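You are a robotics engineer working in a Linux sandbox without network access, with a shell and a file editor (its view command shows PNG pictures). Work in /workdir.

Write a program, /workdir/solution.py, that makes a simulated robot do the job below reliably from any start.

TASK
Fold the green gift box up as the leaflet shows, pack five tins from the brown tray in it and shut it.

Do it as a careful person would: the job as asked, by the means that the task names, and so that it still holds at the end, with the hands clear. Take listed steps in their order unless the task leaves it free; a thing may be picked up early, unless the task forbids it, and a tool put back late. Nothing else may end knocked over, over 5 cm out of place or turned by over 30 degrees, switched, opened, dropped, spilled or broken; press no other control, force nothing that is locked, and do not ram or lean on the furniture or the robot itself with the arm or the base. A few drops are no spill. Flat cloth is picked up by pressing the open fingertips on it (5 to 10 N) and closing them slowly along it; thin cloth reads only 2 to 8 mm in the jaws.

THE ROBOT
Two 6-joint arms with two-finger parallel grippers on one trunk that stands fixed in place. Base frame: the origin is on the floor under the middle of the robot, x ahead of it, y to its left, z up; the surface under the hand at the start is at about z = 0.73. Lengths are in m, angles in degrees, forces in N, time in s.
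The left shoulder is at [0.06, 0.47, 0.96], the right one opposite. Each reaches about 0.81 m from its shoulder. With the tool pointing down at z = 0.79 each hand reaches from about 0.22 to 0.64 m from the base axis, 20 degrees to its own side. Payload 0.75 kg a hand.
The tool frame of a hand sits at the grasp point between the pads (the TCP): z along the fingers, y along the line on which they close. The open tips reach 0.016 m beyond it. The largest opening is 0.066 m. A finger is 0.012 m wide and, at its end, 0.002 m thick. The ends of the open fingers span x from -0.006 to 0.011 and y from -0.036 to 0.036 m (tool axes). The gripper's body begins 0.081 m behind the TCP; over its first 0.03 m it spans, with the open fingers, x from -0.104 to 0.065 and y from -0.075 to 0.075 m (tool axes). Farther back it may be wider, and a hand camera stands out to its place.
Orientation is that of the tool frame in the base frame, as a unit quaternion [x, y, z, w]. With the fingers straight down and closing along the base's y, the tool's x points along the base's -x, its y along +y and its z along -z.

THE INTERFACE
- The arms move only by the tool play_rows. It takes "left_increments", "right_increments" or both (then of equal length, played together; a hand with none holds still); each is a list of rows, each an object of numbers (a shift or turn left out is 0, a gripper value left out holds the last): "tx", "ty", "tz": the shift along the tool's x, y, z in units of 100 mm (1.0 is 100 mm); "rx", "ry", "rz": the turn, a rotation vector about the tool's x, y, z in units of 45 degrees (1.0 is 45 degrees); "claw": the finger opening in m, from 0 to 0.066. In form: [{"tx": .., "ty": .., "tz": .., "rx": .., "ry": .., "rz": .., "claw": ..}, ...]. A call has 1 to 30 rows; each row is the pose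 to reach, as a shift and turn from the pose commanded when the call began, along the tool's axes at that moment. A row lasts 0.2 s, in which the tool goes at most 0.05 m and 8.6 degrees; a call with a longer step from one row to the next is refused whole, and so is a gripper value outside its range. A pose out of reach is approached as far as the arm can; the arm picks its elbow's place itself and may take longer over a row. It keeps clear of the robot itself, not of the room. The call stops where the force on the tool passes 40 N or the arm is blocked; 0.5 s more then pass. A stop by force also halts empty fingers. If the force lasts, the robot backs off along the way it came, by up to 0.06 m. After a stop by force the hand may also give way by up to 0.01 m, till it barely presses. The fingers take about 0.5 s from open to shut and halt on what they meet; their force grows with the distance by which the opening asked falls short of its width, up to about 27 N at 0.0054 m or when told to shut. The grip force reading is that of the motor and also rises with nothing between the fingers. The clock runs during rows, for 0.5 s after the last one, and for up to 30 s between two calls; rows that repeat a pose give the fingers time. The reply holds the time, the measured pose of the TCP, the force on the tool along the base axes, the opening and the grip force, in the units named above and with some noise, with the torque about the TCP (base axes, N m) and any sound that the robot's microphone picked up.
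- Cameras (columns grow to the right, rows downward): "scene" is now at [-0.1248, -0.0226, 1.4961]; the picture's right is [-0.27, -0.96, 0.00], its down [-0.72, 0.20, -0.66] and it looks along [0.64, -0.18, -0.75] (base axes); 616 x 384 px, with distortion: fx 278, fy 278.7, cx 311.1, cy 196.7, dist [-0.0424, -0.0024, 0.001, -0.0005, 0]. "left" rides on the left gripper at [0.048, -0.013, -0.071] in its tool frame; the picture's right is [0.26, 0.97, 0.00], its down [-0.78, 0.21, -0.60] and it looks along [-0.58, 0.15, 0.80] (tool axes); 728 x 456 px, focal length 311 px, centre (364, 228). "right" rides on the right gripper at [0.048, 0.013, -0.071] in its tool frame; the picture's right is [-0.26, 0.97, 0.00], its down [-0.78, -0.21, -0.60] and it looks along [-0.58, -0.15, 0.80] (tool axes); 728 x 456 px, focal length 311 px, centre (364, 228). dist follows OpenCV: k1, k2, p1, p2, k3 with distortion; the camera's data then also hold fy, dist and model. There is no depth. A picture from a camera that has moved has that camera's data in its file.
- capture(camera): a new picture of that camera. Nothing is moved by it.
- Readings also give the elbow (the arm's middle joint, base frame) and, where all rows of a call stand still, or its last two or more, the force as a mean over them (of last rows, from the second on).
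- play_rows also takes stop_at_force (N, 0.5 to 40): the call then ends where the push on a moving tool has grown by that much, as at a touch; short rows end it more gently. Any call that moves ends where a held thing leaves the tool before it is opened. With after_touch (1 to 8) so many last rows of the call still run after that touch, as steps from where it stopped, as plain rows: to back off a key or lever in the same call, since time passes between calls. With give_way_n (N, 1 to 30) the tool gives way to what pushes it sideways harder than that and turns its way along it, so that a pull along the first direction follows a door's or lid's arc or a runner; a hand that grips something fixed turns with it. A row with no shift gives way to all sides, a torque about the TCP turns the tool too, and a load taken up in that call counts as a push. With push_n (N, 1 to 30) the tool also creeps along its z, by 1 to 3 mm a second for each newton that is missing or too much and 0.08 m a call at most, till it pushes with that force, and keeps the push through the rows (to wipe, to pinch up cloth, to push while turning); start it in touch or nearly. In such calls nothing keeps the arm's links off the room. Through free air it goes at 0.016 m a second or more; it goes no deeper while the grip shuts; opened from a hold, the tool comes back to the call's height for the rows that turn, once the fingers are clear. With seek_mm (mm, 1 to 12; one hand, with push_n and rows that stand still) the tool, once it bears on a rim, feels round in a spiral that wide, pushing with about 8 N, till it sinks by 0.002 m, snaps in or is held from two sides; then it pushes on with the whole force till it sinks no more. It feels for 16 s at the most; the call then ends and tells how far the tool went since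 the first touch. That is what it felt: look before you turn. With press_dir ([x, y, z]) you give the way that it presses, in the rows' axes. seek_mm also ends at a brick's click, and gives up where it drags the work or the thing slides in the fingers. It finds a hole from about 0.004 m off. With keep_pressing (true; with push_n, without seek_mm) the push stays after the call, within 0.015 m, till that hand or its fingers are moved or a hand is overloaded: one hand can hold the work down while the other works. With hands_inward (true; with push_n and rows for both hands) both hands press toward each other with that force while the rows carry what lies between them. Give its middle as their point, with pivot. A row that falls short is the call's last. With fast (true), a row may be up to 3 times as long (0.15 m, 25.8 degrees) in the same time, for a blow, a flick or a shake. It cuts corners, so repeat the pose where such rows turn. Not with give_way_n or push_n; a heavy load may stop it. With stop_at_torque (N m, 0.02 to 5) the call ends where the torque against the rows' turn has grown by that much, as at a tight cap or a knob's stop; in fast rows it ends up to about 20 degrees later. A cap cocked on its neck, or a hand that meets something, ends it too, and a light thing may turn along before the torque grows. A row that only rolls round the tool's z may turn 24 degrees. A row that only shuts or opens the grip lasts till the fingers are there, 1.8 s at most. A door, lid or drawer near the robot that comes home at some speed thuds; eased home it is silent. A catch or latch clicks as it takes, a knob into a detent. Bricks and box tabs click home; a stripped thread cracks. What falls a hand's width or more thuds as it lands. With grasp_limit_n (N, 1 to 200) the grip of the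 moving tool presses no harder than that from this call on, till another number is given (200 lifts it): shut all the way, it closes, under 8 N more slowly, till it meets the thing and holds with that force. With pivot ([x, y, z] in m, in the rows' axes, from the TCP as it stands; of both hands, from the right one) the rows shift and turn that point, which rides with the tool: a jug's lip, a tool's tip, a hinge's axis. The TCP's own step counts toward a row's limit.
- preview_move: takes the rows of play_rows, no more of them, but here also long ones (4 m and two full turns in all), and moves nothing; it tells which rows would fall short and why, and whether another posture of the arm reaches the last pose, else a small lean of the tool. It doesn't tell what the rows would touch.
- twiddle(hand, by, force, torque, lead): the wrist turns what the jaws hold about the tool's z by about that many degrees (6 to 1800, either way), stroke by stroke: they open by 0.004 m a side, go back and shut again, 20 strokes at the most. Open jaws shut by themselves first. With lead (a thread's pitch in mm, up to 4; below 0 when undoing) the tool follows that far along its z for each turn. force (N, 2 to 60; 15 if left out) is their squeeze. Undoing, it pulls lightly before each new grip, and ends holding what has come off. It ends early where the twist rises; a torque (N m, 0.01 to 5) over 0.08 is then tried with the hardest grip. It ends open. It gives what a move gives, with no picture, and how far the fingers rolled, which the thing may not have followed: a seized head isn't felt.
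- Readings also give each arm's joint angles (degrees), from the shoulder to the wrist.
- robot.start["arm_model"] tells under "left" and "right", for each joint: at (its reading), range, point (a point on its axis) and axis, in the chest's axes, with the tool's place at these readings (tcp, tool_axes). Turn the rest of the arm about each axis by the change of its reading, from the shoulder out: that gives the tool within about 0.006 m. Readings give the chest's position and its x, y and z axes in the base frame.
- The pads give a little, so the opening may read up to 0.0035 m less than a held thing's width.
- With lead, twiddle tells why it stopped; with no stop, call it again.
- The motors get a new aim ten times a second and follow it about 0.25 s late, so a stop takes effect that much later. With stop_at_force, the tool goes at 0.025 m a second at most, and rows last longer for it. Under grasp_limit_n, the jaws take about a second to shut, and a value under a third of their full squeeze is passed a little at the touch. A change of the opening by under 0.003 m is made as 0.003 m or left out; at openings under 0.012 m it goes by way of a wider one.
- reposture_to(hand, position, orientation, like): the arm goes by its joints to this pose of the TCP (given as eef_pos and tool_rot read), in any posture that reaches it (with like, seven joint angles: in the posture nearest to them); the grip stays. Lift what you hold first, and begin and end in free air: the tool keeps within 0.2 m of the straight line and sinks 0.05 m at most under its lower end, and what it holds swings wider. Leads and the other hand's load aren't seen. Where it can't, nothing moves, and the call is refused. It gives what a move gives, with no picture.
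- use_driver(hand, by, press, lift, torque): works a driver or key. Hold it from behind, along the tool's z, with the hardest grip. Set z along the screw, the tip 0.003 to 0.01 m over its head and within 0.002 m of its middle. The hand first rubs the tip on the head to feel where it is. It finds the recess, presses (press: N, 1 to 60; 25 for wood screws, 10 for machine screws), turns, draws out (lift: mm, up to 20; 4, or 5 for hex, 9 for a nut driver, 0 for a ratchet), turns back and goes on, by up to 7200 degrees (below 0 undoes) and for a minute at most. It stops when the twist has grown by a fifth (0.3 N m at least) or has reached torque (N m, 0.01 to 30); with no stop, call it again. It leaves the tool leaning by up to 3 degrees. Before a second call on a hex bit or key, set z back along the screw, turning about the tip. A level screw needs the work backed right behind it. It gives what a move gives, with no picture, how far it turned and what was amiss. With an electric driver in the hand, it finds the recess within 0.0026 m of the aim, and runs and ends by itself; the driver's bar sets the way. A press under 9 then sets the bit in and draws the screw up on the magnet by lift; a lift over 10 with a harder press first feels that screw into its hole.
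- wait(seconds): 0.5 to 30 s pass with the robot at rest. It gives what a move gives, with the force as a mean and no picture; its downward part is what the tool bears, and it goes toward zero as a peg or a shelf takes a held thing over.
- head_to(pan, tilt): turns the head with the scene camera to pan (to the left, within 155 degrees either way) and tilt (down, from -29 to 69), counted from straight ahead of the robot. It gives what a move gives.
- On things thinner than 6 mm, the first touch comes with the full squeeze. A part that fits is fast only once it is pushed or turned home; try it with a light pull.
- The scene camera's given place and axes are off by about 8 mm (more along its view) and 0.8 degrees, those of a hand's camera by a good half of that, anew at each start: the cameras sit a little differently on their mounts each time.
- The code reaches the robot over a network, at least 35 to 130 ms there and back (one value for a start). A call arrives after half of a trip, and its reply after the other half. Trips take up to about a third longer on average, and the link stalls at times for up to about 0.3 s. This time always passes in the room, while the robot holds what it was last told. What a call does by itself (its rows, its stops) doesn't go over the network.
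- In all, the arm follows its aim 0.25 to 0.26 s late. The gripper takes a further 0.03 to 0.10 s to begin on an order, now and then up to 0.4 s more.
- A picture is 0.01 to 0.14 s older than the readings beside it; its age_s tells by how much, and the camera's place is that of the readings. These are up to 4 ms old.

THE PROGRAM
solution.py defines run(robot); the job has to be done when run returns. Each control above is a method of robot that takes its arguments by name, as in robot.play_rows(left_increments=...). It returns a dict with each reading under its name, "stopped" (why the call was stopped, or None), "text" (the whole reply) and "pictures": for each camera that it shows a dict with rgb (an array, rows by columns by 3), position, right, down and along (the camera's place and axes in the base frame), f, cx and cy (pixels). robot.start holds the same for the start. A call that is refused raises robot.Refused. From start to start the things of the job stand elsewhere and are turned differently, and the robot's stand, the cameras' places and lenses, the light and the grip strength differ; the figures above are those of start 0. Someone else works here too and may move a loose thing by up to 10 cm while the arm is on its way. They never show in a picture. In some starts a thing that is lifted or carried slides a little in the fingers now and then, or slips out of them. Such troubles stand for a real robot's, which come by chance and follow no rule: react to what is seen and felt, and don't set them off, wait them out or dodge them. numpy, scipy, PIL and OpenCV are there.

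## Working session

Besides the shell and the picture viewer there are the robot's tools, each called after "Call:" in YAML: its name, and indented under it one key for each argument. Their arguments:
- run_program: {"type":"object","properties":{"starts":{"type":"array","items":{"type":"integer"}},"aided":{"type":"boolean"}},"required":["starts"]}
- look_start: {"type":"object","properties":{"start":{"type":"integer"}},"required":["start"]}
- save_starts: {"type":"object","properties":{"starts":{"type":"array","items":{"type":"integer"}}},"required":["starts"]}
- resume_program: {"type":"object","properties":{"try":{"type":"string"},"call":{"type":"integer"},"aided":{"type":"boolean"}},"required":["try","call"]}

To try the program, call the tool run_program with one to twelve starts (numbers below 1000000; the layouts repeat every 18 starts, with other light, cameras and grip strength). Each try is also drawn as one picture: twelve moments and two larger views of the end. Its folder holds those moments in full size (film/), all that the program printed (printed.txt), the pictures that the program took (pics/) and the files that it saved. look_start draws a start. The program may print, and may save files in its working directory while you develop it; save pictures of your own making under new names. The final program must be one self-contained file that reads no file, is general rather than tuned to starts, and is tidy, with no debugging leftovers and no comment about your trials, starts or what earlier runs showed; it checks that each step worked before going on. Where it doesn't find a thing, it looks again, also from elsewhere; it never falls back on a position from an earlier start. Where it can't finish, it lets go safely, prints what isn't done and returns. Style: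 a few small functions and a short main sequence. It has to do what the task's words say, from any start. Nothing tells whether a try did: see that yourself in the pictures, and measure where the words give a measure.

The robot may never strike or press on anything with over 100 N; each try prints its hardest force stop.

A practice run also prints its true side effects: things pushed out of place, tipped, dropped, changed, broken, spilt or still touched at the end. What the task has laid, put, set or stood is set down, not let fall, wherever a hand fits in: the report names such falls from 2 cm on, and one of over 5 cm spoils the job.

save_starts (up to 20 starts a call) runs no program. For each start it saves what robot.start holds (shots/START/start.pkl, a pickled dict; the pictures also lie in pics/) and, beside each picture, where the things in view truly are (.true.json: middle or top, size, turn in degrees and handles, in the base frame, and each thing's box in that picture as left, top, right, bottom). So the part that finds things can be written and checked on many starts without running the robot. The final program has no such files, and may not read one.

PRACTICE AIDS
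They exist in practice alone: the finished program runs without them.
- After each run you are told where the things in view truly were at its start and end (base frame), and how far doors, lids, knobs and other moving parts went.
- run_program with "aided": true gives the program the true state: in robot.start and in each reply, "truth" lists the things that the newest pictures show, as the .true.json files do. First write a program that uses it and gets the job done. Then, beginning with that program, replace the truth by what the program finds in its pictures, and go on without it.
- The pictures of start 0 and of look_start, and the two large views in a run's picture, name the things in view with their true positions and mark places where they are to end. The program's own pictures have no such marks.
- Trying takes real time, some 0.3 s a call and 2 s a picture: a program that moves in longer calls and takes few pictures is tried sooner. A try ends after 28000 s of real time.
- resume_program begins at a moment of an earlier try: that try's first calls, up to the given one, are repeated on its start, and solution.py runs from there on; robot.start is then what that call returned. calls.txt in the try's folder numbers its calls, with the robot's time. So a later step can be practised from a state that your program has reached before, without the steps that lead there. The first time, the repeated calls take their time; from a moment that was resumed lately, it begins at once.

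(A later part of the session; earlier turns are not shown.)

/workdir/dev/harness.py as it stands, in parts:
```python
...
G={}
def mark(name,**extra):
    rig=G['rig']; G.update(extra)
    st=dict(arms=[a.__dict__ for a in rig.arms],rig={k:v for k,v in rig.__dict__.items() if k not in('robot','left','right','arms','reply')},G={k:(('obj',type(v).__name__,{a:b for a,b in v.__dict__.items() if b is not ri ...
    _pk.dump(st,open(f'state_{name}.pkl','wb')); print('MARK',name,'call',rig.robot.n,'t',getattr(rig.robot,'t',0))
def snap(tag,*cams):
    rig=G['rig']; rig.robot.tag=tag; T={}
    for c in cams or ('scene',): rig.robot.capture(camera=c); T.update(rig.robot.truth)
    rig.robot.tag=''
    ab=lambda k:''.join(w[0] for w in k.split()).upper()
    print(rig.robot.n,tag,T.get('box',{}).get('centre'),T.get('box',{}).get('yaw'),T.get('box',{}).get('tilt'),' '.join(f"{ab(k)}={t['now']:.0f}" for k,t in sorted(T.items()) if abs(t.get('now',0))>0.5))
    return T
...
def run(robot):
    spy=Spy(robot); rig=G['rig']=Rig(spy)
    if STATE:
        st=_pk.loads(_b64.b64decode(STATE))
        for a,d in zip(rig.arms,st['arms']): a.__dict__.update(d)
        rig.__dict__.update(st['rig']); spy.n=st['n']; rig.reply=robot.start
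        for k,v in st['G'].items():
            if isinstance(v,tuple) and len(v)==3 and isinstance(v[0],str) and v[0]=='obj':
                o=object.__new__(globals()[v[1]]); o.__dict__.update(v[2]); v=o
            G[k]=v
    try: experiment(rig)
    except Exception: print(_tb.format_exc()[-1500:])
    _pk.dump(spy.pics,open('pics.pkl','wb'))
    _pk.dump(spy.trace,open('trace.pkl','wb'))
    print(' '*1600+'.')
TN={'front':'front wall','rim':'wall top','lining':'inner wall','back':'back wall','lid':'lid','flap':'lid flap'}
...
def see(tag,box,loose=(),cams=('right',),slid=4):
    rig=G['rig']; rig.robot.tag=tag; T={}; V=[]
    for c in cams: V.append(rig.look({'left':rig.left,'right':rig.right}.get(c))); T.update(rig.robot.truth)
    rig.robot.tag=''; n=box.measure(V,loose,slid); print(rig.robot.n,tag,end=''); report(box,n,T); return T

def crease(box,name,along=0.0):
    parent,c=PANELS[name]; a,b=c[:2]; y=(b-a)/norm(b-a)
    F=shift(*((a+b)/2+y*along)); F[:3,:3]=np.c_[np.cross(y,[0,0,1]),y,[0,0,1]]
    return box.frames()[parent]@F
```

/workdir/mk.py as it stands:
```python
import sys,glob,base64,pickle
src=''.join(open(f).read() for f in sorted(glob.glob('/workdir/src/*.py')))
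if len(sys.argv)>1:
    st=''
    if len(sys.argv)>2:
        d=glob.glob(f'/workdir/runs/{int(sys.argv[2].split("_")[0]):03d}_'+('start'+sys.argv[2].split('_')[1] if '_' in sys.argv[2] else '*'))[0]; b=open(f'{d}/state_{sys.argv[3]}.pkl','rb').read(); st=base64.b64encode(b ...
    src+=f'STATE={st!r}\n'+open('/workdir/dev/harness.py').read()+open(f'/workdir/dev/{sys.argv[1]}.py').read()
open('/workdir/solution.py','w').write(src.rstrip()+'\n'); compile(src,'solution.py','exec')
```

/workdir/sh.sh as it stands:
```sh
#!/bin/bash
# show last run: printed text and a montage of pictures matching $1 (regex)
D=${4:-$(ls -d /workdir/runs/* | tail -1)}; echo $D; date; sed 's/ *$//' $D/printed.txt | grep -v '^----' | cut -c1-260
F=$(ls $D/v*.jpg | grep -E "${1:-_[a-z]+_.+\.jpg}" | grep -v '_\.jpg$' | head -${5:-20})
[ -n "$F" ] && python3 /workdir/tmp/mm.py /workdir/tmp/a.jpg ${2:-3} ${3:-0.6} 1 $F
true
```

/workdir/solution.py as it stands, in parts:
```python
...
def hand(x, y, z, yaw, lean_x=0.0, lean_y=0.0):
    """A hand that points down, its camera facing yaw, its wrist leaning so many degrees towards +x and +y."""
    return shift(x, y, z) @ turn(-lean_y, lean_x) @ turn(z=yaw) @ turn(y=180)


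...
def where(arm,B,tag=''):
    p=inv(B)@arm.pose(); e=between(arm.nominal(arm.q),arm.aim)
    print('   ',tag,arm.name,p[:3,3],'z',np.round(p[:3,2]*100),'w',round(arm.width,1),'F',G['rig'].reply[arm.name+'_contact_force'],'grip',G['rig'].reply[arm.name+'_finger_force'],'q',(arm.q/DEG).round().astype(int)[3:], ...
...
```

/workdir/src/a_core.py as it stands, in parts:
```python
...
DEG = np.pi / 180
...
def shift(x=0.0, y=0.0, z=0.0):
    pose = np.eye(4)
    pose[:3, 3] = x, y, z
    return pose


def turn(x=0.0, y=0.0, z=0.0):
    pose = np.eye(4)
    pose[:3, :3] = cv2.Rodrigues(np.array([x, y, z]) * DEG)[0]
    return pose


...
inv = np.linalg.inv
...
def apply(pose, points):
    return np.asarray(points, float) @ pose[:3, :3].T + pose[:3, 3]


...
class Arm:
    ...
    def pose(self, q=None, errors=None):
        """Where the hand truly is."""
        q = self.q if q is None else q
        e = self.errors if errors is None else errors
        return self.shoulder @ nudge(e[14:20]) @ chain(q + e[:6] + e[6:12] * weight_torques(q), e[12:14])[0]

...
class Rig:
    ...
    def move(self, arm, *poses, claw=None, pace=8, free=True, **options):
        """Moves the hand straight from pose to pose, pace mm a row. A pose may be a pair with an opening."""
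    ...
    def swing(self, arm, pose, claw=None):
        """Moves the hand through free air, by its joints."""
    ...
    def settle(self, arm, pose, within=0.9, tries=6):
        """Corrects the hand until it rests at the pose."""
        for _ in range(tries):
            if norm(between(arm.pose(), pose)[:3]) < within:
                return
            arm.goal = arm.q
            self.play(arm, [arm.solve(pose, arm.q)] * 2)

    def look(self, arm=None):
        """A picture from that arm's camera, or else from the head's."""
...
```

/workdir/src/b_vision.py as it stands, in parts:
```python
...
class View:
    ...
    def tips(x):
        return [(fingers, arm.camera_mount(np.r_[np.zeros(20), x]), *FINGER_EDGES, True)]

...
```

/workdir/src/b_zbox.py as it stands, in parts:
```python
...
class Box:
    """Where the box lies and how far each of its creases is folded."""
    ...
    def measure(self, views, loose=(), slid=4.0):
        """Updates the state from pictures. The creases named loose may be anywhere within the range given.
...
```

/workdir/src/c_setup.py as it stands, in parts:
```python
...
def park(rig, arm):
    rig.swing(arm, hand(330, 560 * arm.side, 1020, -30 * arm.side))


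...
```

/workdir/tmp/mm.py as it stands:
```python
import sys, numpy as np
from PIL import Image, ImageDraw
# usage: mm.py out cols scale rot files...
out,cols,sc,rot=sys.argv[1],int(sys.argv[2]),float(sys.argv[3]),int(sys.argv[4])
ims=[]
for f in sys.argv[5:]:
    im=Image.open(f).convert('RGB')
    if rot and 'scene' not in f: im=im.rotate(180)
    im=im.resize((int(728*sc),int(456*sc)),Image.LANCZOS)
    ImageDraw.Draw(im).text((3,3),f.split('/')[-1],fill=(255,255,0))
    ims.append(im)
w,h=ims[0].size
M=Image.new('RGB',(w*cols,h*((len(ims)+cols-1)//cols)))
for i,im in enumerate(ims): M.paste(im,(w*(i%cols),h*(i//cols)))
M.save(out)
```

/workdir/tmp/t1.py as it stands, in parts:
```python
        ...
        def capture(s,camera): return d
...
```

Call:
resume_program:
  try: "005_start15"
  call: 61
  aided: true

```text
start 15: the program ran to its end; ended at 142 s after 36 calls; force stops 0; side effects: none; picture: runs/014_start15/film.png
truly, at the start (base frame, m): green gift box middle [0.392, 0.157, 0.731], turned -4.0 degrees; tin middle [0.371, -0.242, 0.749], turned 58.0 degrees; green gift box inside top [0.392, 0.159, 0.733], turned -4.0 degrees; tin middle [0.374, -0.171, 0.749], turned 83.0 degrees; tin middle [0.435, -0.209, 0.749], turned 33.0 degrees; tin middle [0.311, -0.203, 0.749], turned 108.0 degrees; tin middle [0.432, -0.281, 0.749], turned 8.0 degrees; brown tray middle [0.388, -0.216, 0.737], turned 58.0 degrees; green gift box front wall middle [0.383, 0.041, 0.731], turned to -0.0 degrees (shut 90.0, open 0.0); green gift box wall top middle [0.381, 0.012, 0.731], turned to -0.0 degrees (shut 90.0, open 0.0); green gift box left front ear middle [0.272, 0.048, 0.731], turned to -0.0 degrees (shut 90.0, open 0.0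); green gift box inner wall middle [0.379, -0.015, 0.731], turned to 0.0 degrees (shut 90.0, open 0.0); green gift box left side middle [0.28, 0.165, 0.731], turned to 0.0 degrees (shut 90.0, open 0.0); green gift box right front ear middle [0.495, 0.032, 0.731], turned to -0.0 degrees (shut 90.0, open 0.0); green gift box right side middle [0.503, 0.149, 0.731], turned to 0.0 degrees (shut 90.0, open 0.0); green gift box back wall middle [0.4, 0.274, 0.731], turned to -0.0 degrees (shut 90.0, open 0.0)
truly, at the end (base frame, m): green gift box middle [0.393, 0.155, 0.732], turned -4.0 degrees; tin middle [0.371, -0.242, 0.749], turned 58.0 degrees; green gift box inside top [0.393, 0.157, 0.733], turned -4.0 degrees; tin middle [0.374, -0.171, 0.749], turned 83.0 degrees; tin middle [0.435, -0.209, 0.749], turned 33.0 degrees; tin middle [0.311, -0.203, 0.749], turned 108.0 degrees; tin middle [0.432, -0.281, 0.749], turned 8.0 degrees; green gift box left side middle [0.281, 0.163, 0.734], turned to 4.7 degrees (shut 90.0, open 0.0); green gift box left back ear middle [0.29, 0.279, 0.734], turned to 0.0 degrees (shut 90.0, open 0.0); green gift box left front ear middle [0.273, 0.046, 0.734], turned to 0.0 degrees (shut 90.0, open 0.0); green gift box back wall middle [0.401, 0.272, 0.731], turned to -0.0 degrees (shut 90.0, open 0.0); green gift box front wall middle [0.384, 0.039, 0.732], turned to 0.1 degrees (shut 90.0, open 0.0); green gift box wall top middle [0.382, 0.011, 0.732], turned to -0.0 degrees (shut 90.0, open 0.0); green gift box inner wall middle [0.38, -0.017, 0.732], turned to -0.0 degrees (shut 90.0, open 0.0); green gift box right side middle [0.504, 0.147, 0.732], turned to 0.1 degrees (shut 90.0, open 0.0); green gift box left lid wing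 middle [0.308, 0.394, 0.732], turned to 0.0 degrees (shut 90.0, open 0.0)
truly, parts that move: green gift box front wall turns from 90 (shut) to 0 (open) degrees: -0 at the start, -0 to 0.1 on the way, 0.1 at the end; green gift box wall top turns from 90 (shut) to 0 (open) degrees: -0 at the start, -0 to -0 on the way, -0 at the end; green gift box left front ear turns from 90 (shut) to 0 (open) degrees: -0 at the start, -0 to -0 on the way, 0 at the end; green gift box inner wall turns from 90 (shut) to 0 (open) degrees: 0 at the start, 0 to 0 on the way, -0 at the end; green gift box left side turns from 90 (shut) to 0 (open) degrees: 0 at the start, 0 to 4.7 on the way, 4.7 at the end; green gift box right front ear turns from 90 (shut) to 0 (open) degrees: -0 at the start, -0 to -0 on the way, 0 at the end; green gift box right side turns from 90 (shut) to 0 (open) degrees: 0 at the start, 0 to 0.2 on the way, 0.1 at the end; green gift box back wall turns from 90 (shut) to 0 (open) degrees: -0 at the start, -0 to -0 on the way, -0 at the end
64       est [388.  154.6  -3.4]  120
  116.5 sq       tips [[-48.7, 1.0], [10.4, 3.3]] w 59.2 grip 6.0 F [-8.7, 7.6, 8.6] ang 0.2 [0.391, 0.157, 0.731] 0
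  118.8 r0       tips [[-42.1, 22.2], [11.0, 3.3]] w 56.4 grip 0.0 F [7.5, -4.8, 10.9] ang 0.0 [0.39, 0.157, 0.731] 0
  120.5 r1       tips [[-33.7, 32.2], [10.6, 3.8]] w 52.6 grip 0.1 F [3.1, -3.7, 10.2] ang 0.0 [0.391, 0.157, 0.731] 0
81       est [382.3 157.   -4. ]  167
  135.5 sq       tips [[11.2, 2.9], [-49.3, 0.7]] w 60.5 grip 9.8 F [-4.7, 2.9, 10.8] ang 0.2 [0.386, 0.159, 0.731] 0
  137.7 r0       tips [[11.6, 3.3], [-41.4, 22.1]] w 56.3 grip 0.0 F [-8.7, 9.6, 15.0] ang 4.7 [0.387, 0.158, 0.731] 0
  139.4 r1       tips [[11.3, 3.7], [-32.1, 31.3]] w 51.4 grip 0.0 F [-8.7, 9.5, 16.7] ang 4.7 [0.387, 0.158, 0.731] 0
97 end [0.393, 0.155, 0.732] -4.0 0 LS=5
MARK sides call 97 t 141.7
                                                                                                                                                                                                                                                                                                                                                                                                                                                                                                                                                                                                                                                                                                                                                                                                                                                                                                                                                                                                                                                                                                                                                                                                                                                                                                                                                                                                                                                                                                                                                                                                                                                                .
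```

```bash
cd /workdir && ./sh.sh '_(r2|c9|b45|up|end)' 3 0.6
```

```text
/workdir/runs/014_start15
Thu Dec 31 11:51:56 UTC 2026
64       est [388.  154.6  -3.4]  120
  116.5 sq       tips [[-48.7, 1.0], [10.4, 3.3]] w 59.2 grip 6.0 F [-8.7, 7.6, 8.6] ang 0.2 [0.391, 0.157, 0.731] 0
  118.8 r0       tips [[-42.1, 22.2], [11.0, 3.3]] w 56.4 grip 0.0 F [7.5, -4.8, 10.9] ang 0.0 [0.39, 0.157, 0.731] 0
  120.5 r1       tips [[-33.7, 32.2], [10.6, 3.8]] w 52.6 grip 0.1 F [3.1, -3.7, 10.2] ang 0.0 [0.391, 0.157, 0.731] 0
81       est [382.3 157.   -4. ]  167
  135.5 sq       tips [[11.2, 2.9], [-49.3, 0.7]] w 60.5 grip 9.8 F [-4.7, 2.9, 10.8] ang 0.2 [0.386, 0.159, 0.731] 0
  137.7 r0       tips [[11.6, 3.3], [-41.4, 22.1]] w 56.3 grip 0.0 F [-8.7, 9.6, 15.0] ang 4.7 [0.387, 0.158, 0.731] 0
  139.4 r1       tips [[11.3, 3.7], [-32.1, 31.3]] w 51.4 grip 0.0 F [-8.7, 9.5, 16.7] ang 4.7 [0.387, 0.158, 0.731] 0
97 end [0.393, 0.155, 0.732] -4.0 0 LS=5
MARK sides call 97 t 141.7
                                                                                                                                                                                                                                                                    
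```

```bash
cd /workdir && cat > dev/x5.py <<'E'
def experiment(rig):
    box=G['box']=Box(G['place']); L,R=rig.arms
    park(rig,R)
    name,al,W,a,lean,yaw='near side',0,49.5,11,-2.3,-90
    def pinch(a,phi,w,z=0):
        return crease(box,name,al)@shift(a,0,1.5+z)@turn(y=phi)@shift(-w/2)@turn(z=yaw)@turn(y=180)
    def tell(tag,pic=True):
        if pic: rig.robot.capture(camera='scene')
        T=rig.robot.truth; P=inv(H)@L.pose(); tips=apply(P,[(0,L.width/2,0),(0,-L.width/2,0)])+[0,0,1.5]
        print(f"  {tag:8}",'tips',np.round(tips,1).tolist(),'w',round(L.width,1),'grip',rig.reply['left_finger_force'],'F',rig.reply['left_contact_force'],*(('ang',T['left side']['now'],T['box']['centre']) if pic else ()))
    a0=a+(66-a-W)/2; press=12
    rig.swing(L,pinch(a0,lean,66,60),claw=66)
    for wait,rows,deg,over in ((2,3,3,3),(0,1,1.5,3),(0,1,3,3),(0,1,6,3),(0,6,1.5,3),(0,12,0.7,3),(0,3,3,3),(2,3,3,3),(0,3,3,2),(0,3,3,5),(2,6,1.5,3)):
        print(wait,rows,deg,over)
        box.measure([rig.look(L)])
        rig.move(L,pinch(a0,lean,66,6)); rig.settle(L,pinch(a0,lean,66,6))
        rig.move(L,pinch(a0,lean,66),pace=4,press=press); H=crease(box,name,al)
        rig.move(L,pinch(a,lean,a+W),claw=a+W-over,press=press); tell('sq',0)
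        if wait: rig.robot.wait(seconds=wait)
        rig.move(L,*[pinch(a,lean+deg*(i+1),a+W) for i in range(rows)],pace=9,press=press); tell('rolled')
        rig.move(L,pinch(a,5,66,20),pinch(a+20,0,66,20),pinch(a+20,0,66,-2),pinch(a0,lean,66,60),pace=20,claw=66,free=False)
E
python3 mk.py x5 5 cal
```

```text
resume 005_start15 61
```

Call:
resume_program:
  try: "005_start15"
  call: 61
  aided: true

```text
start 15: the program ran to its end; ended at 241 s after 119 calls; force stops 0; side effects: none; picture: runs/015_start15/film.png
truly, at the start (base frame, m): green gift box middle [0.392, 0.157, 0.731], turned -4.0 degrees; tin middle [0.371, -0.242, 0.749], turned 58.0 degrees; green gift box inside top [0.392, 0.159, 0.733], turned -4.0 degrees; tin middle [0.374, -0.171, 0.749], turned 83.0 degrees; tin middle [0.435, -0.209, 0.749], turned 33.0 degrees; tin middle [0.311, -0.203, 0.749], turned 108.0 degrees; tin middle [0.432, -0.281, 0.749], turned 8.0 degrees; brown tray middle [0.388, -0.216, 0.737], turned 58.0 degrees; green gift box front wall middle [0.383, 0.041, 0.731], turned to -0.0 degrees (shut 90.0, open 0.0); green gift box wall top middle [0.381, 0.012, 0.731], turned to -0.0 degrees (shut 90.0, open 0.0); green gift box left front ear middle [0.272, 0.048, 0.731], turned to -0.0 degrees (shut 90.0, open 0.0); green gift box inner wall middle [0.379, -0.015, 0.731], turned to 0.0 degrees (shut 90.0, open 0.0); green gift box left side middle [0.28, 0.165, 0.731], turned to 0.0 degrees (shut 90.0, open 0.0); green gift box right front ear middle [0.495, 0.032, 0.731], turned to -0.0 degrees (shut 90.0, open 0.0); green gift box right side middle [0.503, 0.149, 0.731], turned to 0.0 degrees (shut 90.0, open 0.0); green gift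 box back wall middle [0.4, 0.274, 0.731], turned to -0.0 degrees (shut 90.0, open 0.0)
truly, at the end (base frame, m): green gift box middle [0.398, 0.154, 0.732], turned -4.0 degrees; tin middle [0.371, -0.242, 0.749], turned 58.0 degrees; green gift box inside top [0.398, 0.155, 0.733], turned -4.0 degrees; tin middle [0.374, -0.171, 0.749], turned 83.0 degrees; tin middle [0.435, -0.209, 0.749], turned 33.0 degrees; tin middle [0.311, -0.203, 0.749], turned 108.0 degrees; tin middle [0.432, -0.281, 0.749], turned 8.0 degrees; green gift box left side middle [0.286, 0.161, 0.732], turned to 0.0 degrees (shut 90.0, open 0.0); green gift box left front ear middle [0.278, 0.044, 0.732], turned to 0.1 degrees (shut 90.0, open 0.0); green gift box left back ear middle [0.295, 0.277, 0.732], turned to 0.1 degrees (shut 90.0, open 0.0); green gift box front wall middle [0.39, 0.037, 0.732], turned to 0.0 degrees (shut 90.0, open 0.0); green gift box back wall middle [0.406, 0.27, 0.732], turned to 0.0 degrees (shut 90.0, open 0.0); green gift box wall top middle [0.388, 0.009, 0.732], turned to -0.0 degrees (shut 90.0, open 0.0); green gift box inner wall middle [0.386, -0.019, 0.732], turned to -0.0 degrees (shut 90.0, open 0.0); green gift box right side middle [0.509, 0.146, 0.732], turned to 0.0 degrees (shut 90.0, open 0.0); green gift box left lid wing middle [0.313, 0.392, 0.732], turned to 0.0 degrees (shut 90.0, open 0.0)
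truly, parts that move: green gift box front wall turns from 90 (shut) to 0 (open) degrees: -0 at the start, -0 to 0.1 on the way, 0 at the end; green gift box wall top turns from 90 (shut) to 0 (open) degrees: -0 at the start, -0 to -0 on the way, -0 at the end; green gift box left front ear turns from 90 (shut) to 0 (open) degrees: -0 at the start, -0 to 0.1 on the way, 0.1 at the end; green gift box inner wall turns from 90 (shut) to 0 (open) degrees: 0 at the start, 0 to 0 on the way, -0 at the end; green gift box left side turns from 90 (shut) to 0 (open) degrees: 0 at the start, 0 to 11 on the way, 0 at the end; green gift box right front ear turns from 90 (shut) to 0 (open) degrees: -0 at the start, -0 to -0 on the way, 0 at the end; green gift box right side turns from 90 (shut) to 0 (open) degrees: 0 at the start, 0 to 0 on the way, 0 at the end; green gift box back wall turns from 90 (shut) to 0 (open) degrees: -0 at the start, -0 to -0 on the way, 0 at the end
 [0.395, 0.156, 0.731]
2 3 3 3
  sq       tips [[11.4, 0.6, 2.9], [-49.5, 0.3, 0.4]] w 61.0 grip 11.6 F [-1.8, 1.8, 13.4]
  rolled   tips [[10.5, 0.5, 3.1], [-48.9, 0.3, 9.9]] w 59.8 grip 7.9 F [-5.8, 6.4, 12.8] ang 11.0 [0.395, 0.155, 0.731]
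0 3 3 2
  sq       tips [[10.5, 1.7, 2.9], [-50.3, 1.5, 0.8]] w 60.8 grip 7.1 F [-2.5, 3.1, 13.6]
  rolled   tips [[10.6, 1.7, 3.1], [-49.6, 1.5, 9.7]] w 60.5 grip 5.8 F [-5.4, 7.2, 15.4] ang 10.5 [0.396, 0.155, 0.731]
0 3 3 5
  sq       tips [[9.0, 1.5, 3.0], [-49.9, 1.4, 0.6]] w 58.9 grip 9.2 F [0.0, -0.2, 11.1]
  rolled   tips [[8.1, 1.6, 3.0], [-49.3, 1.6, 9.5]] w 57.7 grip 5.4 F [-5.4, 6.0, 11.0] ang 10.7 [0.396, 0.154, 0.731]
2 6 1.5 3
  sq       tips [[9.3, 1.5, 3.0], [-50.6, 1.1, 1.0]] w 59.9 grip 7.0 F [-1.9, 5.0, 12.8]
  rolled   tips [[9.3, 1.8, 3.2], [-49.8, 1.3, 9.8]] w 59.5 grip 5.4 F [-5.7, 7.3, 15.1] ang 10.1 [0.396, 0.154, 0.731]
                                                                                                                                                                                                                                                                                                                                                                                                                                                                                                                                                                                                                                                                                                                                                                                                                                                                                                                                                                                                                                                                                                                                                                                                                                                                                                                                                                                                                                                                                                                                                                                                                                                                .
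```

```bash
cd /workdir && ./sh.sh 'xx' 3 0.6
```

```text
/workdir/runs/015_start15
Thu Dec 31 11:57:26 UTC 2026
2 3 3 3
  sq       tips [[11.0, 2.1, 3.0], [-49.3, 1.7, 0.6]] w 60.4 grip 8.6 F [0.1, 0.2, 10.4]
  rolled   tips [[10.0, 1.9, 3.0], [-48.9, 1.5, 9.7]] w 59.3 grip 5.3 F [-6.4, 7.9, 12.4] ang 10.7 [0.391, 0.157, 0.731]
0 1 1.5 3
  sq       tips [[11.3, 0.1, 2.8], [-49.5, -0.3, 0.5]] w 60.8 grip 9.7 F [-0.1, -2.3, 11.6]
  rolled   tips [[9.9, 0.1, 2.9], [-49.5, -0.1, 1.9]] w 59.4 grip 5.7 F [-4.2, 4.1, 8.8] ang 1.6 [0.393, 0.157, 0.731]
0 1 3 3
  sq       tips [[12.3, -0.3, 2.8], [-49.3, -0.7, 0.3]] w 61.6 grip 12.5 F [-0.3, -0.3, 13.5]
  rolled   tips [[10.8, -0.6, 2.8], [-49.4, -0.7, 3.3]] w 60.2 grip 8.3 F [-6.3, 5.2, 12.6] ang 4.9 [0.393, 0.157, 0.731]
0 1 6 3
  sq       tips [[11.4, 1.1, 2.8], [-49.9, 0.8, 0.2]] w 61.4 grip 12.6 F [0.5, 1.4, 12.2]
  rolled   tips [[9.8, 0.8, 2.8], [-49.6, 0.7, 6.3]] w 59.5 grip 6.4 F [-5.9, 7.3, 14.7] ang 7.9 [0.394, 0.156, 0.731]
0 6 1.5 3
  sq       tips [[9.8, 1.1, 2.9], [-49.6, 0.9, 0.4]] w 59.5 grip 6.4 F [-3.5, 3.9, 13.6]
  rolled   tips [[9.7, 1.1, 2.9], [-49.1, 0.9, 9.4]] w 59.2 grip 5.3 F [-5.7, 7.3, 14.5] ang 10.5 [0.394, 0.156, 0.731]
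0 12 0.7 3
  sq       tips [[10.1, 0.6, 2.8], [-49.9, 0.6, 0.6]] w 60.1 grip 7.5 F [-3.2, 3.8, 11.0]
  rolled   tips [[10.0, 0.8, 3.0], [-49.5, 0.8, 9.0]] w 59.8 grip 5.7 F [-5.9, 5.4, 13.6] ang 9.7 [0.395, 0.156, 0.731]
0 3 3 3
  sq       tips [[10.8, 0.5, 2.8], [-49.6, 0.2, 0.5]] w 60.4 grip 9.6 F [-1.0, 1.8, 13.5]
  rolled   tips [[10.5, 0.6, 3.0], [-49.2, 0.4, 9.6]] w 60.0 grip 8.1 F [-4.8, 6.5, 12.0] ang 10.7 [0.395, 0.156, 0.731]
2 3 3 3
  sq       tips [[11.4, 0.6, 2.9], [-49.5, 0.3, 0.4]] w 61.0 grip 11.6 F [-1.8, 1.8, 13.4]
  rolled   tips [[10.5, 0.5, 3.1], [-48.9, 0.3, 9.9]] w 59.8 grip 7.9 F [-5.8, 6.4, 12.8] ang 11.0 [0.395, 0.155, 0.731]
0 3 3 2
  sq       tips [[10.5, 1.7, 2.9], [-50.3, 1.5, 0.8]] w 60.8 grip 7.1 F [-2.5, 3.1, 13.6]
  rolled   tips [[10.6, 1.7, 3.1], [-49.6, 1.5, 9.7]] w 60.5 grip 5.8 F [-5.4, 7.2, 15.4] ang 10.5 [0.396, 0.155, 0.731]
0 3 3 5
  sq       tips [[9.0, 1.5, 3.0], [-49.9, 1.4, 0.6]] w 58.9 grip 9.2 F [0.0, -0.2, 11.1]
  rolled   tips [[8.1, 1.6, 3.0], [-49.3, 1.6, 9.5]] w 57.7 grip 5.4 F [-5.4, 6.0, 11.0] ang 10.7 [0.396, 0.154, 0.731]
2 6 1.5 3
  sq       tips [[9.3, 1.5, 3.0], [-50.6, 1.1, 1.0]] w 59.9 grip 7.0 F [-1.9, 5.0, 12.8]
  rolled   tips [[9.3, 1.8, 3.2], [-49.8, 1.3, 9.8]] w 59.5 grip 5.4 F [-5.7, 7.3, 15.1] ang 10.1 [0.396, 0.154, 0.731]
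                                                                                                                                                                                                                                                                    
```

```bash
cd /workdir && cat > dev/x6.py <<'E'
def fold(rig,box,name,al,W,a,yaw,side,bends,P=17):
        L=rig.left; H=None
        def pinch(a,phi,w,z=0): return H@shift(a,0,1.5+z+2.1*np.sin(max(phi,0)*DEG))@turn(y=phi)@shift(-w/2)@turn(x=side)@turn(z=yaw)@turn(y=180)
        def slot(lean,r=12): return H@turn(y=lean)@shift(0,0,r)@turn(x=side)@turn(z=yaw)@turn(y=180)
        def tell(tag):
            rig.robot.tag=tag; rig.robot.capture(camera='left'); T=rig.robot.truth; P=inv(H)@L.pose(); tips=apply(P,[(0,L.width/2,0),(0,-L.width/2,0)])+[0,0,1.5]
            print(f"  {rig.robot.t} {tag:8}",'tips',np.round(tips[:,::2],1).tolist(),'w',round(L.width,1),'grip',rig.reply['left_finger_force'],'F',rig.reply['left_contact_force'],'T',rig.reply['left_torque'][:2],'ang',T[TN[name]]['now'],T['box']['centre'],T['box']['tilt'])
            return T[TN[name]]['now']
        def span(a,phi,h): return a*np.cos(phi*DEG)+np.sqrt(W*W-(a*np.sin(phi*DEG)+1.5+h)**2)-h/10
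        lean=-2.3; a0=a+(66-a-W)/2
        H=crease(box,name,al); rig.swing(L,pinch(a0,lean,66,70),claw=66); see('',box,(),('left',)); H=crease(box,name,al)
        rig.move(L,pinch(a0,lean,66,6)); rig.settle(L,pinch(a0,lean,66,6))
        rig.move(L,pinch(a0,lean,66),pace=4,press=P)
        rig.move(L,pinch(a+1,lean,a+W),claw=a+W-2,press=P)
        rig.move(L,pinch(a+1,2.5,a+W),press=P)
        rig.move(L,pinch(a+2,2.5,66),claw=66,press=P); rig.move(L,pinch(a+2,lean,66),press=P); tell('pre')
        rig.move(L,pinch(a+3,lean,a+W),claw=a+W-3,press=P); tell('sq')
        b=L.width-W
        rig.move(L,*[pinch(a+4,phi,span(b,phi,3)) for phi in (6,14)],pace=4,press=P); tell('r0')
        rig.move(L,*[pinch(a+5,phi,span(b,phi,3)) for phi in (22,30)],claw=L.claw-3,pace=4,press=P)
        if tell('r1')<20: rig.move(L,slot(0,80),claw=66); return
        rig.move(L,(pinch(a+4,25,64,3),64),(pinch(16,10,66,4),66),pinch(16,0,66,3),free=False); tell('o1')
        rig.move(L,pinch(16,0,66),(pinch(16,0,span(14,0,15)),span(12,0,15)),pace=4,press=P); tell('s2')
        rig.move(L,*[(pinch(16,phi,span(14,phi,15)),span(10,phi,15)) for phi in (12,24,36)],pace=4,press=P); tell('r2')
        rig.move(L,(pinch(16,30,58,3),58),pinch(10,10,58,4),pinch(9,0,58,3),free=False); tell('o2')
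        rig.move(L,pinch(9,0,58),(pinch(9,0,36),36),pace=2,press=P); tell('c36')
        rig.move(L,(pinch(7,0,9),9),pace=2,press=P); tell('c9')
        for bend,hold in bends:
            rig.move(L,(slot(0),5),slot(bend),pace=6,free=False); rig.robot.wait(seconds=hold); tell(f'b{bend}')
            rig.move(L,slot(bend-35),(slot(0),45),free=False); tell('rel')
        rig.move(L,slot(0,80)); see('up',box,{name:(50,120)},('left',))
def experiment(rig):
    box=G['box']=Box(G['place']); L,R=rig.arms
    park(rig,R)
    fold(rig,box,'far side',0,49.5,11,90,0,((30,0.5),(30,6),(42,0.5)))
    fold(rig,box,'near side',0,49.5,11,-90,0,((20,0.5),(40,0.5)))
    snap('end','scene'); mark('sides')
E
python3 mk.py x6 5 cal
```

```text
resume 005_start15 61
```

Call:
resume_program:
  try: "005_start15"
  call: 61
  aided: true

```text
start 15: the program ran to its end; ended at 157 s after 51 calls; force stops 1, the hardest at 42 N; side effects: none; picture: runs/016_start15/film.png
truly, at the start (base frame, m): green gift box middle [0.392, 0.157, 0.731], turned -4.0 degrees; tin middle [0.371, -0.242, 0.749], turned 58.0 degrees; green gift box inside top [0.392, 0.159, 0.733], turned -4.0 degrees; tin middle [0.374, -0.171, 0.749], turned 83.0 degrees; tin middle [0.435, -0.209, 0.749], turned 33.0 degrees; tin middle [0.311, -0.203, 0.749], turned 108.0 degrees; tin middle [0.432, -0.281, 0.749], turned 8.0 degrees; brown tray middle [0.388, -0.216, 0.737], turned 58.0 degrees; green gift box front wall middle [0.383, 0.041, 0.731], turned to -0.0 degrees (shut 90.0, open 0.0); green gift box wall top middle [0.381, 0.012, 0.731], turned to -0.0 degrees (shut 90.0, open 0.0); green gift box left front ear middle [0.272, 0.048, 0.731], turned to -0.0 degrees (shut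 90.0, open 0.0); green gift box inner wall middle [0.379, -0.015, 0.731], turned to 0.0 degrees (shut 90.0, open 0.0); green gift box left side middle [0.28, 0.165, 0.731], turned to 0.0 degrees (shut 90.0, open 0.0); green gift box right front ear middle [0.495, 0.032, 0.731], turned to -0.0 degrees (shut 90.0, open 0.0); green gift box right side middle [0.503, 0.149, 0.731], turned to 0.0 degrees (shut 90.0, open 0.0); green gift box back wall middle [0.4, 0.274, 0.731], turned to -0.0 degrees (shut 90.0, open 0.0)
truly, at the end (base frame, m): green gift box middle [0.399, 0.15, 0.732], turned -3.0 degrees; tin middle [0.371, -0.242, 0.749], turned 58.0 degrees; green gift box inside top [0.4, 0.152, 0.733], turned -3.0 degrees; tin middle [0.374, -0.171, 0.749], turned 83.0 degrees; tin middle [0.435, -0.209, 0.749], turned 33.0 degrees; tin middle [0.311, -0.203, 0.749], turned 108.0 degrees; tin middle [0.432, -0.281, 0.749], turned 8.0 degrees; green gift box left side middle [0.289, 0.156, 0.74], turned to 19.3 degrees (shut 90.0, open 0.0); green gift box left back ear middle [0.296, 0.272, 0.74], turned to 0.1 degrees (shut 90.0, open 0.0); green gift box left front ear middle [0.283, 0.039, 0.74], turned to 0.0 degrees (shut 90.0, open 0.0); green gift box back wall middle [0.406, 0.267, 0.732], turned to 0.0 degrees (shut 90.0, open 0.0); green gift box front wall middle [0.393, 0.033, 0.732], turned to 0.3 degrees (shut 90.0, open 0.0); green gift box wall top middle [0.392, 0.005, 0.732], turned to -0.0 degrees (shut 90.0, open 0.0); green gift box inner wall middle [0.39, -0.023, 0.732], turned to -0.0 degrees (shut 90.0, open 0.0); green gift box left lid wing middle [0.311, 0.387, 0.732], turned to 0.0 degrees (shut 90.0, open 0.0); green gift box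 right side middle [0.511, 0.144, 0.733], turned to 3.2 degrees (shut 90.0, open 0.0)
truly, parts that move: green gift box front wall turns from 90 (shut) to 0 (open) degrees: -0 at the start, -0 to 0.3 on the way, 0.3 at the end; green gift box wall top turns from 90 (shut) to 0 (open) degrees: -0 at the start, -0 to -0 on the way, -0 at the end; green gift box left front ear turns from 90 (shut) to 0 (open) degrees: -0 at the start, -0 to 0.1 on the way, 0 at the end; green gift box inner wall turns from 90 (shut) to 0 (open) degrees: 0 at the start, 0 to 0 on the way, -0 at the end; green gift box left side turns from 90 (shut) to 0 (open) degrees: 0 at the start, 0 to 45.2 on the way, 19.3 at the end; green gift box right front ear turns from 90 (shut) to 0 (open) degrees: -0 at the start, -0 to -0 on the way, 0 at the end; green gift box right side turns from 90 (shut) to 0 (open) degrees: 0 at the start, 0 to 19 on the way, 3.2 at the end; green gift box back wall turns from 90 (shut) to 0 (open) degrees: -0 at the start, -0 to -0 on the way, 0 at the end
line 680, in experiment
    fold(rig,box,'near side',0,49.5,11,-90,0,((20,0.5),(40,0.5)))
    ~~~~^^^^^^^^^^^^^^^^^^^^^^^^^^^^^^^^^^^^^^^^^^^^^^^^^^^^^^^^^
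  File "solution.py", line 671, in fold
    rig.move(L,(pinch(7,0,9),9),pace=2,press=P); tell('c9')
    ~~~~~~~~^^^^^^^^^^^^^^^^^^^^^^^^^^^^^^^^^^^
  File "solution.py", line 244, in move
    self.play(arm, path, claws, free, **options)
    ~~~~~~~~~^^^^^^^^^^^^^^^^^^^^^^^^^^^^^^^^^^^
  File "solution.py", line 610, in _traced
    try: _play(self,arm,path,claws,free,**o)
         ~~~~~^^^^^^^^^^^^^^^^^^^^^^^^^^^^^^
  File "solution.py", line 226, in play
    raise Failed(f"the {arm.name} arm was stopped: {self.reply['stopped']}")
<run_path>.Failed: the left arm was stopped: stopped in row 5 (left hand): the force on the tool passed its limit at 42 N (the readings are from after the stop); the commanded pose is now the measured one

                                                                                                                                                                                                                                                                                                                                                                                                                                                                                                                                                                                                                                                                                                                                                                                                                                                                                                                                                                                                                                                                                                                                                                                                                                                                                                                                                                                                                                                                                                                                                                                                                                                                .
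```

```bash
cd /workdir && ./sh.sh '_(r2|c9|b4.|up|end)' 3 0.6
```

```text
/workdir/runs/016_start15
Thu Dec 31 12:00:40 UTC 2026
64       est [388.  154.6  -3.4]  118
  119.3 pre      tips [[-53.2, 0.5], [12.8, 2.9]] w 66.0 grip 0.1 F [-8.9, 6.9, 16.9] T [-0.03, 0.45] ang 0.4 [0.392, 0.157, 0.731] 0
  120.7 sq       tips [[-50.0, 0.8], [11.1, 3.0]] w 61.1 grip 12.3 F [11.7, -7.9, 14.1] T [0.18, 0.65] ang 0.7 [0.393, 0.157, 0.731] 0
  122.6 r0       tips [[-45.0, 17.3], [11.9, 3.2]] w 58.6 grip 3.8 F [11.0, -7.6, 11.6] T [0.07, 0.65] ang 19.0 [0.39, 0.157, 0.731] 0
  124.4 r1       tips [[-32.9, 30.2], [13.0, 4.0]] w 52.9 grip 0.0 F [10.0, -7.3, 8.2] T [0.15, 0.13] ang 3.1 [0.387, 0.158, 0.732] 0
86       est [375.6 159.5  -4. ] far side=0/3(0) 125
  138.7 pre      tips [[11.8, 2.7], [-53.6, 0.2]] w 65.4 grip 0.0 F [1.2, -3.2, 14.0] T [0.22, -0.41] ang 0.5 [0.379, 0.161, 0.731] 0
  140.1 sq       tips [[10.1, 2.8], [-50.1, 0.5]] w 60.2 grip 8.6 F [-6.6, 5.7, 15.4] T [-0.19, -0.63] ang 0.8 [0.378, 0.161, 0.731] 0
  141.9 r0       tips [[10.3, 3.1], [-47.2, 17.2]] w 59.2 grip 5.3 F [-9.8, 9.1, 19.6] T [0.07, -0.83] ang 20.4 [0.378, 0.161, 0.731] 0
  143.8 r1       tips [[11.7, 3.5], [-37.9, 31.4]] w 56.9 grip 6.0 F [-13.5, 11.4, 24.7] T [0.14, -0.6] ang 38.7 [0.38, 0.159, 0.731] 0
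  145.8 o1       tips [[16.6, 6.7], [-47.2, 6.3]] w 63.8 grip 0.2 F [6.1, -6.9, -6.6] T [0.07, 0.11] ang 14.1 [0.384, 0.158, 0.732] 0
  147.3 s2       tips [[11.9, 2.8], [-44.5, 2.7]] w 56.4 grip 0.0 F [-7.1, 7.1, 18.1] T [-0.11, -0.6] ang 14.1 [0.384, 0.158, 0.731] 0
  150.8 r2       tips [[13.4, 3.6], [-29.7, 33.9]] w 52.7 grip 6.4 F [-11.8, 10.6, 25.7] T [0.21, -0.5] ang 45.2 [0.386, 0.157, 0.731] 0
  153.1 o2       tips [[9.8, 8.0], [-47.9, 7.8]] w 57.7 grip 0.1 F [5.4, -8.1, -5.4] T [0.09, 0.16] ang 18.0 [0.39, 0.155, 0.732] 0
  155.4 c36      tips [[5.1, 3.5], [-39.3, 3.8]] w 44.4 grip 27.2 F [-10.8, 10.1, 21.6] T [-0.24, -0.5] ang 15.3 [0.387, 0.156, 0.731] 0
Traceback (most recent call last):
  File "solution.py", line 624, in run
    try: experiment(rig)
         ~~~~~~~~~~^^^^^
  File "solution.py", line 680, in experiment
    fold(rig,box,'near side',0,49.5,11,-90,0,((20,0.5),(40,0.5)))
    ~~~~^^^^^^^^^^^^^^^^^^^^^^^^^^^^^^^^^^^^^^^^^^^^^^^^^^^^^^^^^
  File "solution.py", line 671, in fold
    rig.move(L,(pinch(7,0,9),9),pace=2,press=P); tell('c9')
    ~~~~~~~~^^^^^^^^^^^^^^^^^^^^^^^^^^^^^^^^^^^
  File "solution.py", line 244, in move
    self.play(arm, path, claws, free, **options)
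    ~~~~~~~~~^^^^^^^^^^^^^^^^^^^^^^^^^^^^^^^^^^^
  File "solution.py", line 610, in _traced
    try: _play(self,arm,path,claws,free,**o)
         ~~~~~^^^^^^^^^^^^^^^^^^^^^^^^^^^^^^
  File "solution.py", line 226, in play
    raise Failed(f"the {arm.name} arm was stopped: {self.reply['stopped']}")
<run_path>.Failed: the left arm was stopped: stopped in row 5 (left hand): the force on the tool passed its limit at 42 N (the readings are from after the stop); the commanded pose is now the measured one

                                                                                                                                                                                                                                                                    
```

```bash
cd /workdir && cat > dev/x6.py <<'E'
def fold(rig,box,name,al,W,a,yaw,side,bends,P=19):
        L=rig.left; H=None
        def pinch(a,phi,w,z=0): return H@shift(a,0,1.5+z+2.1*np.sin(max(phi,0)*DEG))@turn(y=phi)@shift(-w/2)@turn(x=side)@turn(z=yaw)@turn(y=180)
        def hook(th,phi,h,pre,w): return (H@turn(y=th)@shift(-W+pre,0,-1.5)@turn(y=phi-th)@shift(w/2,0,-h)@turn(z=yaw)@turn(y=180),w)
        def tell(tag):
            rig.robot.tag=tag; rig.robot.capture(camera='right'); T=rig.robot.truth; P=inv(H)@L.pose(); tips=apply(P,[(0,L.width/2,0),(0,-L.width/2,0)])+[0,0,1.5]
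            print(f"  {rig.robot.t} {tag:8}",'tips',np.round(tips[:,::2],1).tolist(),'w',round(L.width,1),'grip',rig.reply['left_finger_force'],'F',rig.reply['left_contact_force'],'T',rig.reply['left_torque'][:2],'ang',T[TN[name]]['now'],T['box']['centre'],T['box']['tilt'])
            return T[TN[name]]['now']
        def span(a,phi,h): return a*np.cos(phi*DEG)+np.sqrt(W*W-(a*np.sin(phi*DEG)+1.5+h)**2)-h/10
        lean=-2.3; a0=a+(66-a-W)/2
        H=crease(box,name,al); rig.swing(L,pinch(a0,lean,66,150),claw=66); rig.move(L,pinch(a0,lean,66,70),pace=20); see('',box,(),('left','right')); H=crease(box,name,al)
        rig.move(L,pinch(a0,lean,66,6)); rig.settle(L,pinch(a0,lean,66,6))
        rig.move(L,pinch(a0,lean,66),pace=4,press=P)
        rig.move(L,pinch(a+3,lean,a+W),claw=a+W-3,press=P); tell('sq')
        b=L.width-W
        rig.move(L,*[pinch(a+5,phi,span(b,phi,0)) for phi in (6,12)],pace=4,press=P); tell('r0')
        rig.move(L,*[pinch(a+7,phi,span(b,phi,0)) for phi in (22,30)],claw=L.claw-3,pace=4,press=P)
        if tell('r1')<20: rig.move(L,pinch(a0,lean,66,70),claw=66); return
        rig.move(L,(pinch(a+4,25,64,3),64),(pinch(5,5,66,15),66),hook(14,-15,10,-8,50),free=False); see('',box,(),('left','right')); H=crease(box,name,al); tell('o1')
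        rig.move(L,*[hook(th,-15+(th-14)/5,10,pre,50) for th,pre in((14,5),(30,7),(45,6),(60,4))],pace=5,free=False); tell('h60')
        mark('h60')
        last=60
        for th,hold in bends:
            arc=[hook(t,max(-6,(t-100)*0.7),12,2,10) if t>85 else hook(t,-6,12,2,50) for t in np.linspace(last,th,8)]
            arc=[hook(t,max(-6,(t-100)*0.7),12,2,66) for t in np.linspace(last,th,8)]
            rig.move(L,*arc,free=False); tell(f'b{th}')
            if hold: rig.reply=rig.robot.wait(seconds=hold); tell('held')
            last=30
            rig.move(L,*[hook(t,max(-6,(t-100)*0.7),12,2,66) for t in np.linspace(th,last,8)],free=False); tell('rel')
        rig.robot.wait(seconds=20); tell('later')
def experiment(rig):
    box=G['box']=Box(G['place']); L,R=rig.arms
    hold=lambda z: box.pose()@hand(10,-62,z,90,0,-45)
    rig.move(R,hold(80),hold(15),claw=50,pace=20); rig.move(R,hold(6.5),press=20); where(R,box.pose())
    fold(rig,box,'near side',45,49.5,11,90,0,((60,0),(90,0),(90,20),(120,0),(140,0),(140,20)))
E
python3 mk.py x6 5 cal; python3 -c "
from solution import *
print(crease(Box((0,0,0)),'near side',45))"
```

```text
resume 005_start15 61
[[  1.    0.    0.  -86.5]
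 [  0.    1.    0.   45. ]
 [  0.    0.    1.  731.5]
 [  0.    0.    0.    1. ]]
```

Call:
resume_program:
  try: "005_start15"
  call: 61
  aided: true

```text
start 15: the program ran to its end; ended at 118 s after 19 calls; force stops 1, the hardest at 49 N; side effects: tea box is still touched; picture: runs/017_start15/film.png
truly, at the start (base frame, m): green gift box middle [0.392, 0.157, 0.731], turned -4.0 degrees; tin middle [0.371, -0.242, 0.749], turned 58.0 degrees; green gift box inside top [0.392, 0.159, 0.733], turned -4.0 degrees; tin middle [0.374, -0.171, 0.749], turned 83.0 degrees; tin middle [0.435, -0.209, 0.749], turned 33.0 degrees; tin middle [0.311, -0.203, 0.749], turned 108.0 degrees; tin middle [0.432, -0.281, 0.749], turned 8.0 degrees; brown tray middle [0.388, -0.216, 0.737], turned 58.0 degrees; green gift box front wall middle [0.383, 0.041, 0.731], turned to -0.0 degrees (shut 90.0, open 0.0); green gift box wall top middle [0.381, 0.012, 0.731], turned to -0.0 degrees (shut 90.0, open 0.0); green gift box left front ear middle [0.272, 0.048, 0.731], turned to -0.0 degrees (shut 90.0, open 0.0); green gift box inner wall middle [0.379, -0.015, 0.731], turned to 0.0 degrees (shut 90.0, open 0.0); green gift box left side middle [0.28, 0.165, 0.731], turned to 0.0 degrees (shut 90.0, open 0.0); green gift box right front ear middle [0.495, 0.032, 0.731], turned to -0.0 degrees (shut 90.0, open 0.0); green gift box right side middle [0.503, 0.149, 0.731], turned to 0.0 degrees (shut 90.0, open 0.0); green gift box back wall middle [0.4, 0.274, 0.731], turned to -0.0 degrees (shut 90.0, open 0.0)
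truly, at the end (base frame, m): green gift box middle [0.392, 0.157, 0.732], turned -4.0 degrees; tin middle [0.371, -0.242, 0.749], turned 58.0 degrees; green gift box inside top [0.392, 0.158, 0.733], turned -4.0 degrees; tin middle [0.374, -0.171, 0.749], turned 83.0 degrees; tin middle [0.435, -0.209, 0.749], turned 33.0 degrees; tin middle [0.311, -0.203, 0.749], turned 108.0 degrees; tin middle [0.432, -0.281, 0.749], turned 8.0 degrees; green gift box front wall middle [0.384, 0.04, 0.732], turned to 0.0 degrees (shut 90.0, open 0.0); green gift box left side middle [0.281, 0.165, 0.738], turned to 14.2 degrees (shut 90.0, open 0.0); green gift box left back ear middle [0.29, 0.281, 0.738], turned to 0.0 degrees (shut 90.0, open 0.0); green gift box wall top middle [0.381, 0.012, 0.732], turned to -0.0 degrees (shut 90.0, open 0.0); green gift box inner wall middle [0.379, -0.016, 0.732], turned to -0.0 degrees (shut 90.0, open 0.0); green gift box right front ear middle [0.495, 0.031, 0.732], turned to 0.0 degrees (shut 90.0, open 0.0); green gift box back wall middle [0.401, 0.273, 0.731], turned to -0.0 degrees (shut 90.0, open 0.0); green gift box right side middle [0.503, 0.149, 0.732], turned to 0.0 degrees (shut 90.0, open 0.0); green gift box left front ear middle [0.273, 0.048, 0.738], turned to 0.0 degrees (shut 90.0, open 0.0)
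truly, parts that move: green gift box front wall turns from 90 (shut) to 0 (open) degrees: -0 at the start, -0 to -0 on the way, 0 at the end; green gift box wall top turns from 90 (shut) to 0 (open) degrees: -0 at the start, -0 to -0 on the way, -0 at the end; green gift box left front ear turns from 90 (shut) to 0 (open) degrees: -0 at the start, -0 to -0 on the way, 0 at the end; green gift box inner wall turns from 90 (shut) to 0 (open) degrees: 0 at the start, 0 to 0 on the way, -0 at the end; green gift box left side turns from 90 (shut) to 0 (open) degrees: 0 at the start, 0 to 39.5 on the way, 14.2 at the end; green gift box right front ear turns from 90 (shut) to 0 (open) degrees: -0 at the start, -0 to -0 on the way, 0 at the end; green gift box right side turns from 90 (shut) to 0 (open) degrees: 0 at the start, 0 to 0 on the way, 0 at the end; green gift box back wall turns from 90 (shut) to 0 (open) degrees: -0 at the start, -0 to -0 on the way, -0 at the end
^^^^^
  File "solution.py", line 663, in fold
    rig.move(L,(pinch(a+4,25,64,3),64),(pinch(5,5,66,15),66),hook(14,-15,10,-8,50),free=False); see('',box,(),('left','right')); H=crease(box,name,al); tell('o1')
    ~~~~~~~~^^^^^^^^^^^^^^^^^^^^^^^^^^^^^^^^^^^^^^^^^^^^^^^^^^^^^^^^^^^^^^^^^^^^^^^^^^^^^^^^^^
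  File "solution.py", line 244, in move
    self.play(arm, path, claws, free, **options)
    ~~~~~~~~~^^^^^^^^^^^^^^^^^^^^^^^^^^^^^^^^^^^
  File "solution.py", line 610, in _traced
    try: _play(self,arm,path,claws,free,**o)
         ~~~~~^^^^^^^^^^^^^^^^^^^^^^^^^^^^^^
  File "solution.py", line 226, in play
    raise Failed(f"the {arm.name} arm was stopped: {self.reply['stopped']}")
<run_path>.Failed: the left arm was stopped: stopped in row 2 (left hand): the force on the tool passed its limit at 49 N (the readings are from after the stop); the commanded pose is now the measured one

                                                                                                                                                                                                                                                                                                                                                                                                                                                                                                                                                                                                                                                                                                                                                                                                                                                                                                                                                                                                                                                                                                                                                                                                                                                                                                                                                                                                                                                                                                                                                                                                                                                                .
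```

```bash
cd /workdir && ./sh.sh '_(r1|h60|b1..|later)' 3 0.6
```

```text
/workdir/runs/017_start15
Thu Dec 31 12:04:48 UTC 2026
     right [ 11.  -63.6   6.6] z [ -0.  71. -71.] w 50.0 F [3.0, 2.9, 22.2] grip 0.1 q [-122  -27   98] dq [-0.2 -0.1  0.2  0.  -0.2 -0.3]
67       est [387.4 155.   -3.5]  383
  113.0 sq       tips [[-48.6, 0.5], [11.3, 2.7]] w 59.9 grip 8.8 F [-6.3, 6.2, 19.2] T [-0.23, -0.73] ang 0.2 [0.392, 0.157, 0.731] 0
  115.0 r0       tips [[-46.4, 15.3], [11.2, 2.9]] w 59.0 grip 6.2 F [-12.5, 11.5, 23.5] T [-0.23, -0.87] ang 17.7 [0.392, 0.157, 0.731] 0
  117.1 r1       tips [[-37.4, 31.9], [11.7, 3.4]] w 56.8 grip 6.4 F [-16.0, 14.1, 30.6] T [-0.01, -0.51] ang 39.5 [0.392, 0.157, 0.731] 0
Traceback (most recent call last):
  File "solution.py", line 624, in run
    try: experiment(rig)
         ~~~~~~~~~~^^^^^
  File "solution.py", line 679, in experiment
    fold(rig,box,'near side',45,49.5,11,90,0,((60,0),(90,0),(90,20),(120,0),(140,0),(140,20)))
    ~~~~^^^^^^^^^^^^^^^^^^^^^^^^^^^^^^^^^^^^^^^^^^^^^^^^^^^^^^^^^^^^^^^^^^^^^^^^^^^^^^^^^^^^^^
  File "solution.py", line 663, in fold
    rig.move(L,(pinch(a+4,25,64,3),64),(pinch(5,5,66,15),66),hook(14,-15,10,-8,50),free=False); see('',box,(),('left','right')); H=crease(box,name,al); tell('o1')
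    ~~~~~~~~^^^^^^^^^^^^^^^^^^^^^^^^^^^^^^^^^^^^^^^^^^^^^^^^^^^^^^^^^^^^^^^^^^^^^^^^^^^^^^^^^^
  File "solution.py", line 244, in move
    self.play(arm, path, claws, free, **options)
    ~~~~~~~~~^^^^^^^^^^^^^^^^^^^^^^^^^^^^^^^^^^^
  File "solution.py", line 610, in _traced
    try: _play(self,arm,path,claws,free,**o)
         ~~~~~^^^^^^^^^^^^^^^^^^^^^^^^^^^^^^
  File "solution.py", line 226, in play
    raise Failed(f"the {arm.name} arm was stopped: {self.reply['stopped']}")
<run_path>.Failed: the left arm was stopped: stopped in row 2 (left hand): the force on the tool passed its limit at 49 N (the readings are from after the stop); the commanded pose is now the measured one

                                                                                                                                                                                                                                                                    
```

```bash
cd /workdir && sed -i 's/rig.move(L,(pinch(a+4,25,64,3),64),(pinch(5,5,66,15),66)/rig.move(L,pinch(a,28,57,4),(pinch(a,22,64,6),64),(pinch(5,5,66,15),66)/; s/pinch(a+7,phi/pinch(a+5,phi/' dev/x6.py && sed -i 's/print(_tb.format_exc()\[-1500:\])/print("\\n".join(l for l in _tb.format_exc().split("\\n") if l.strip(" ~^"))[-900:])/' dev/harness.py && python3 mk.py x6 5 cal
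```

```text
resume 005_start15 61
```

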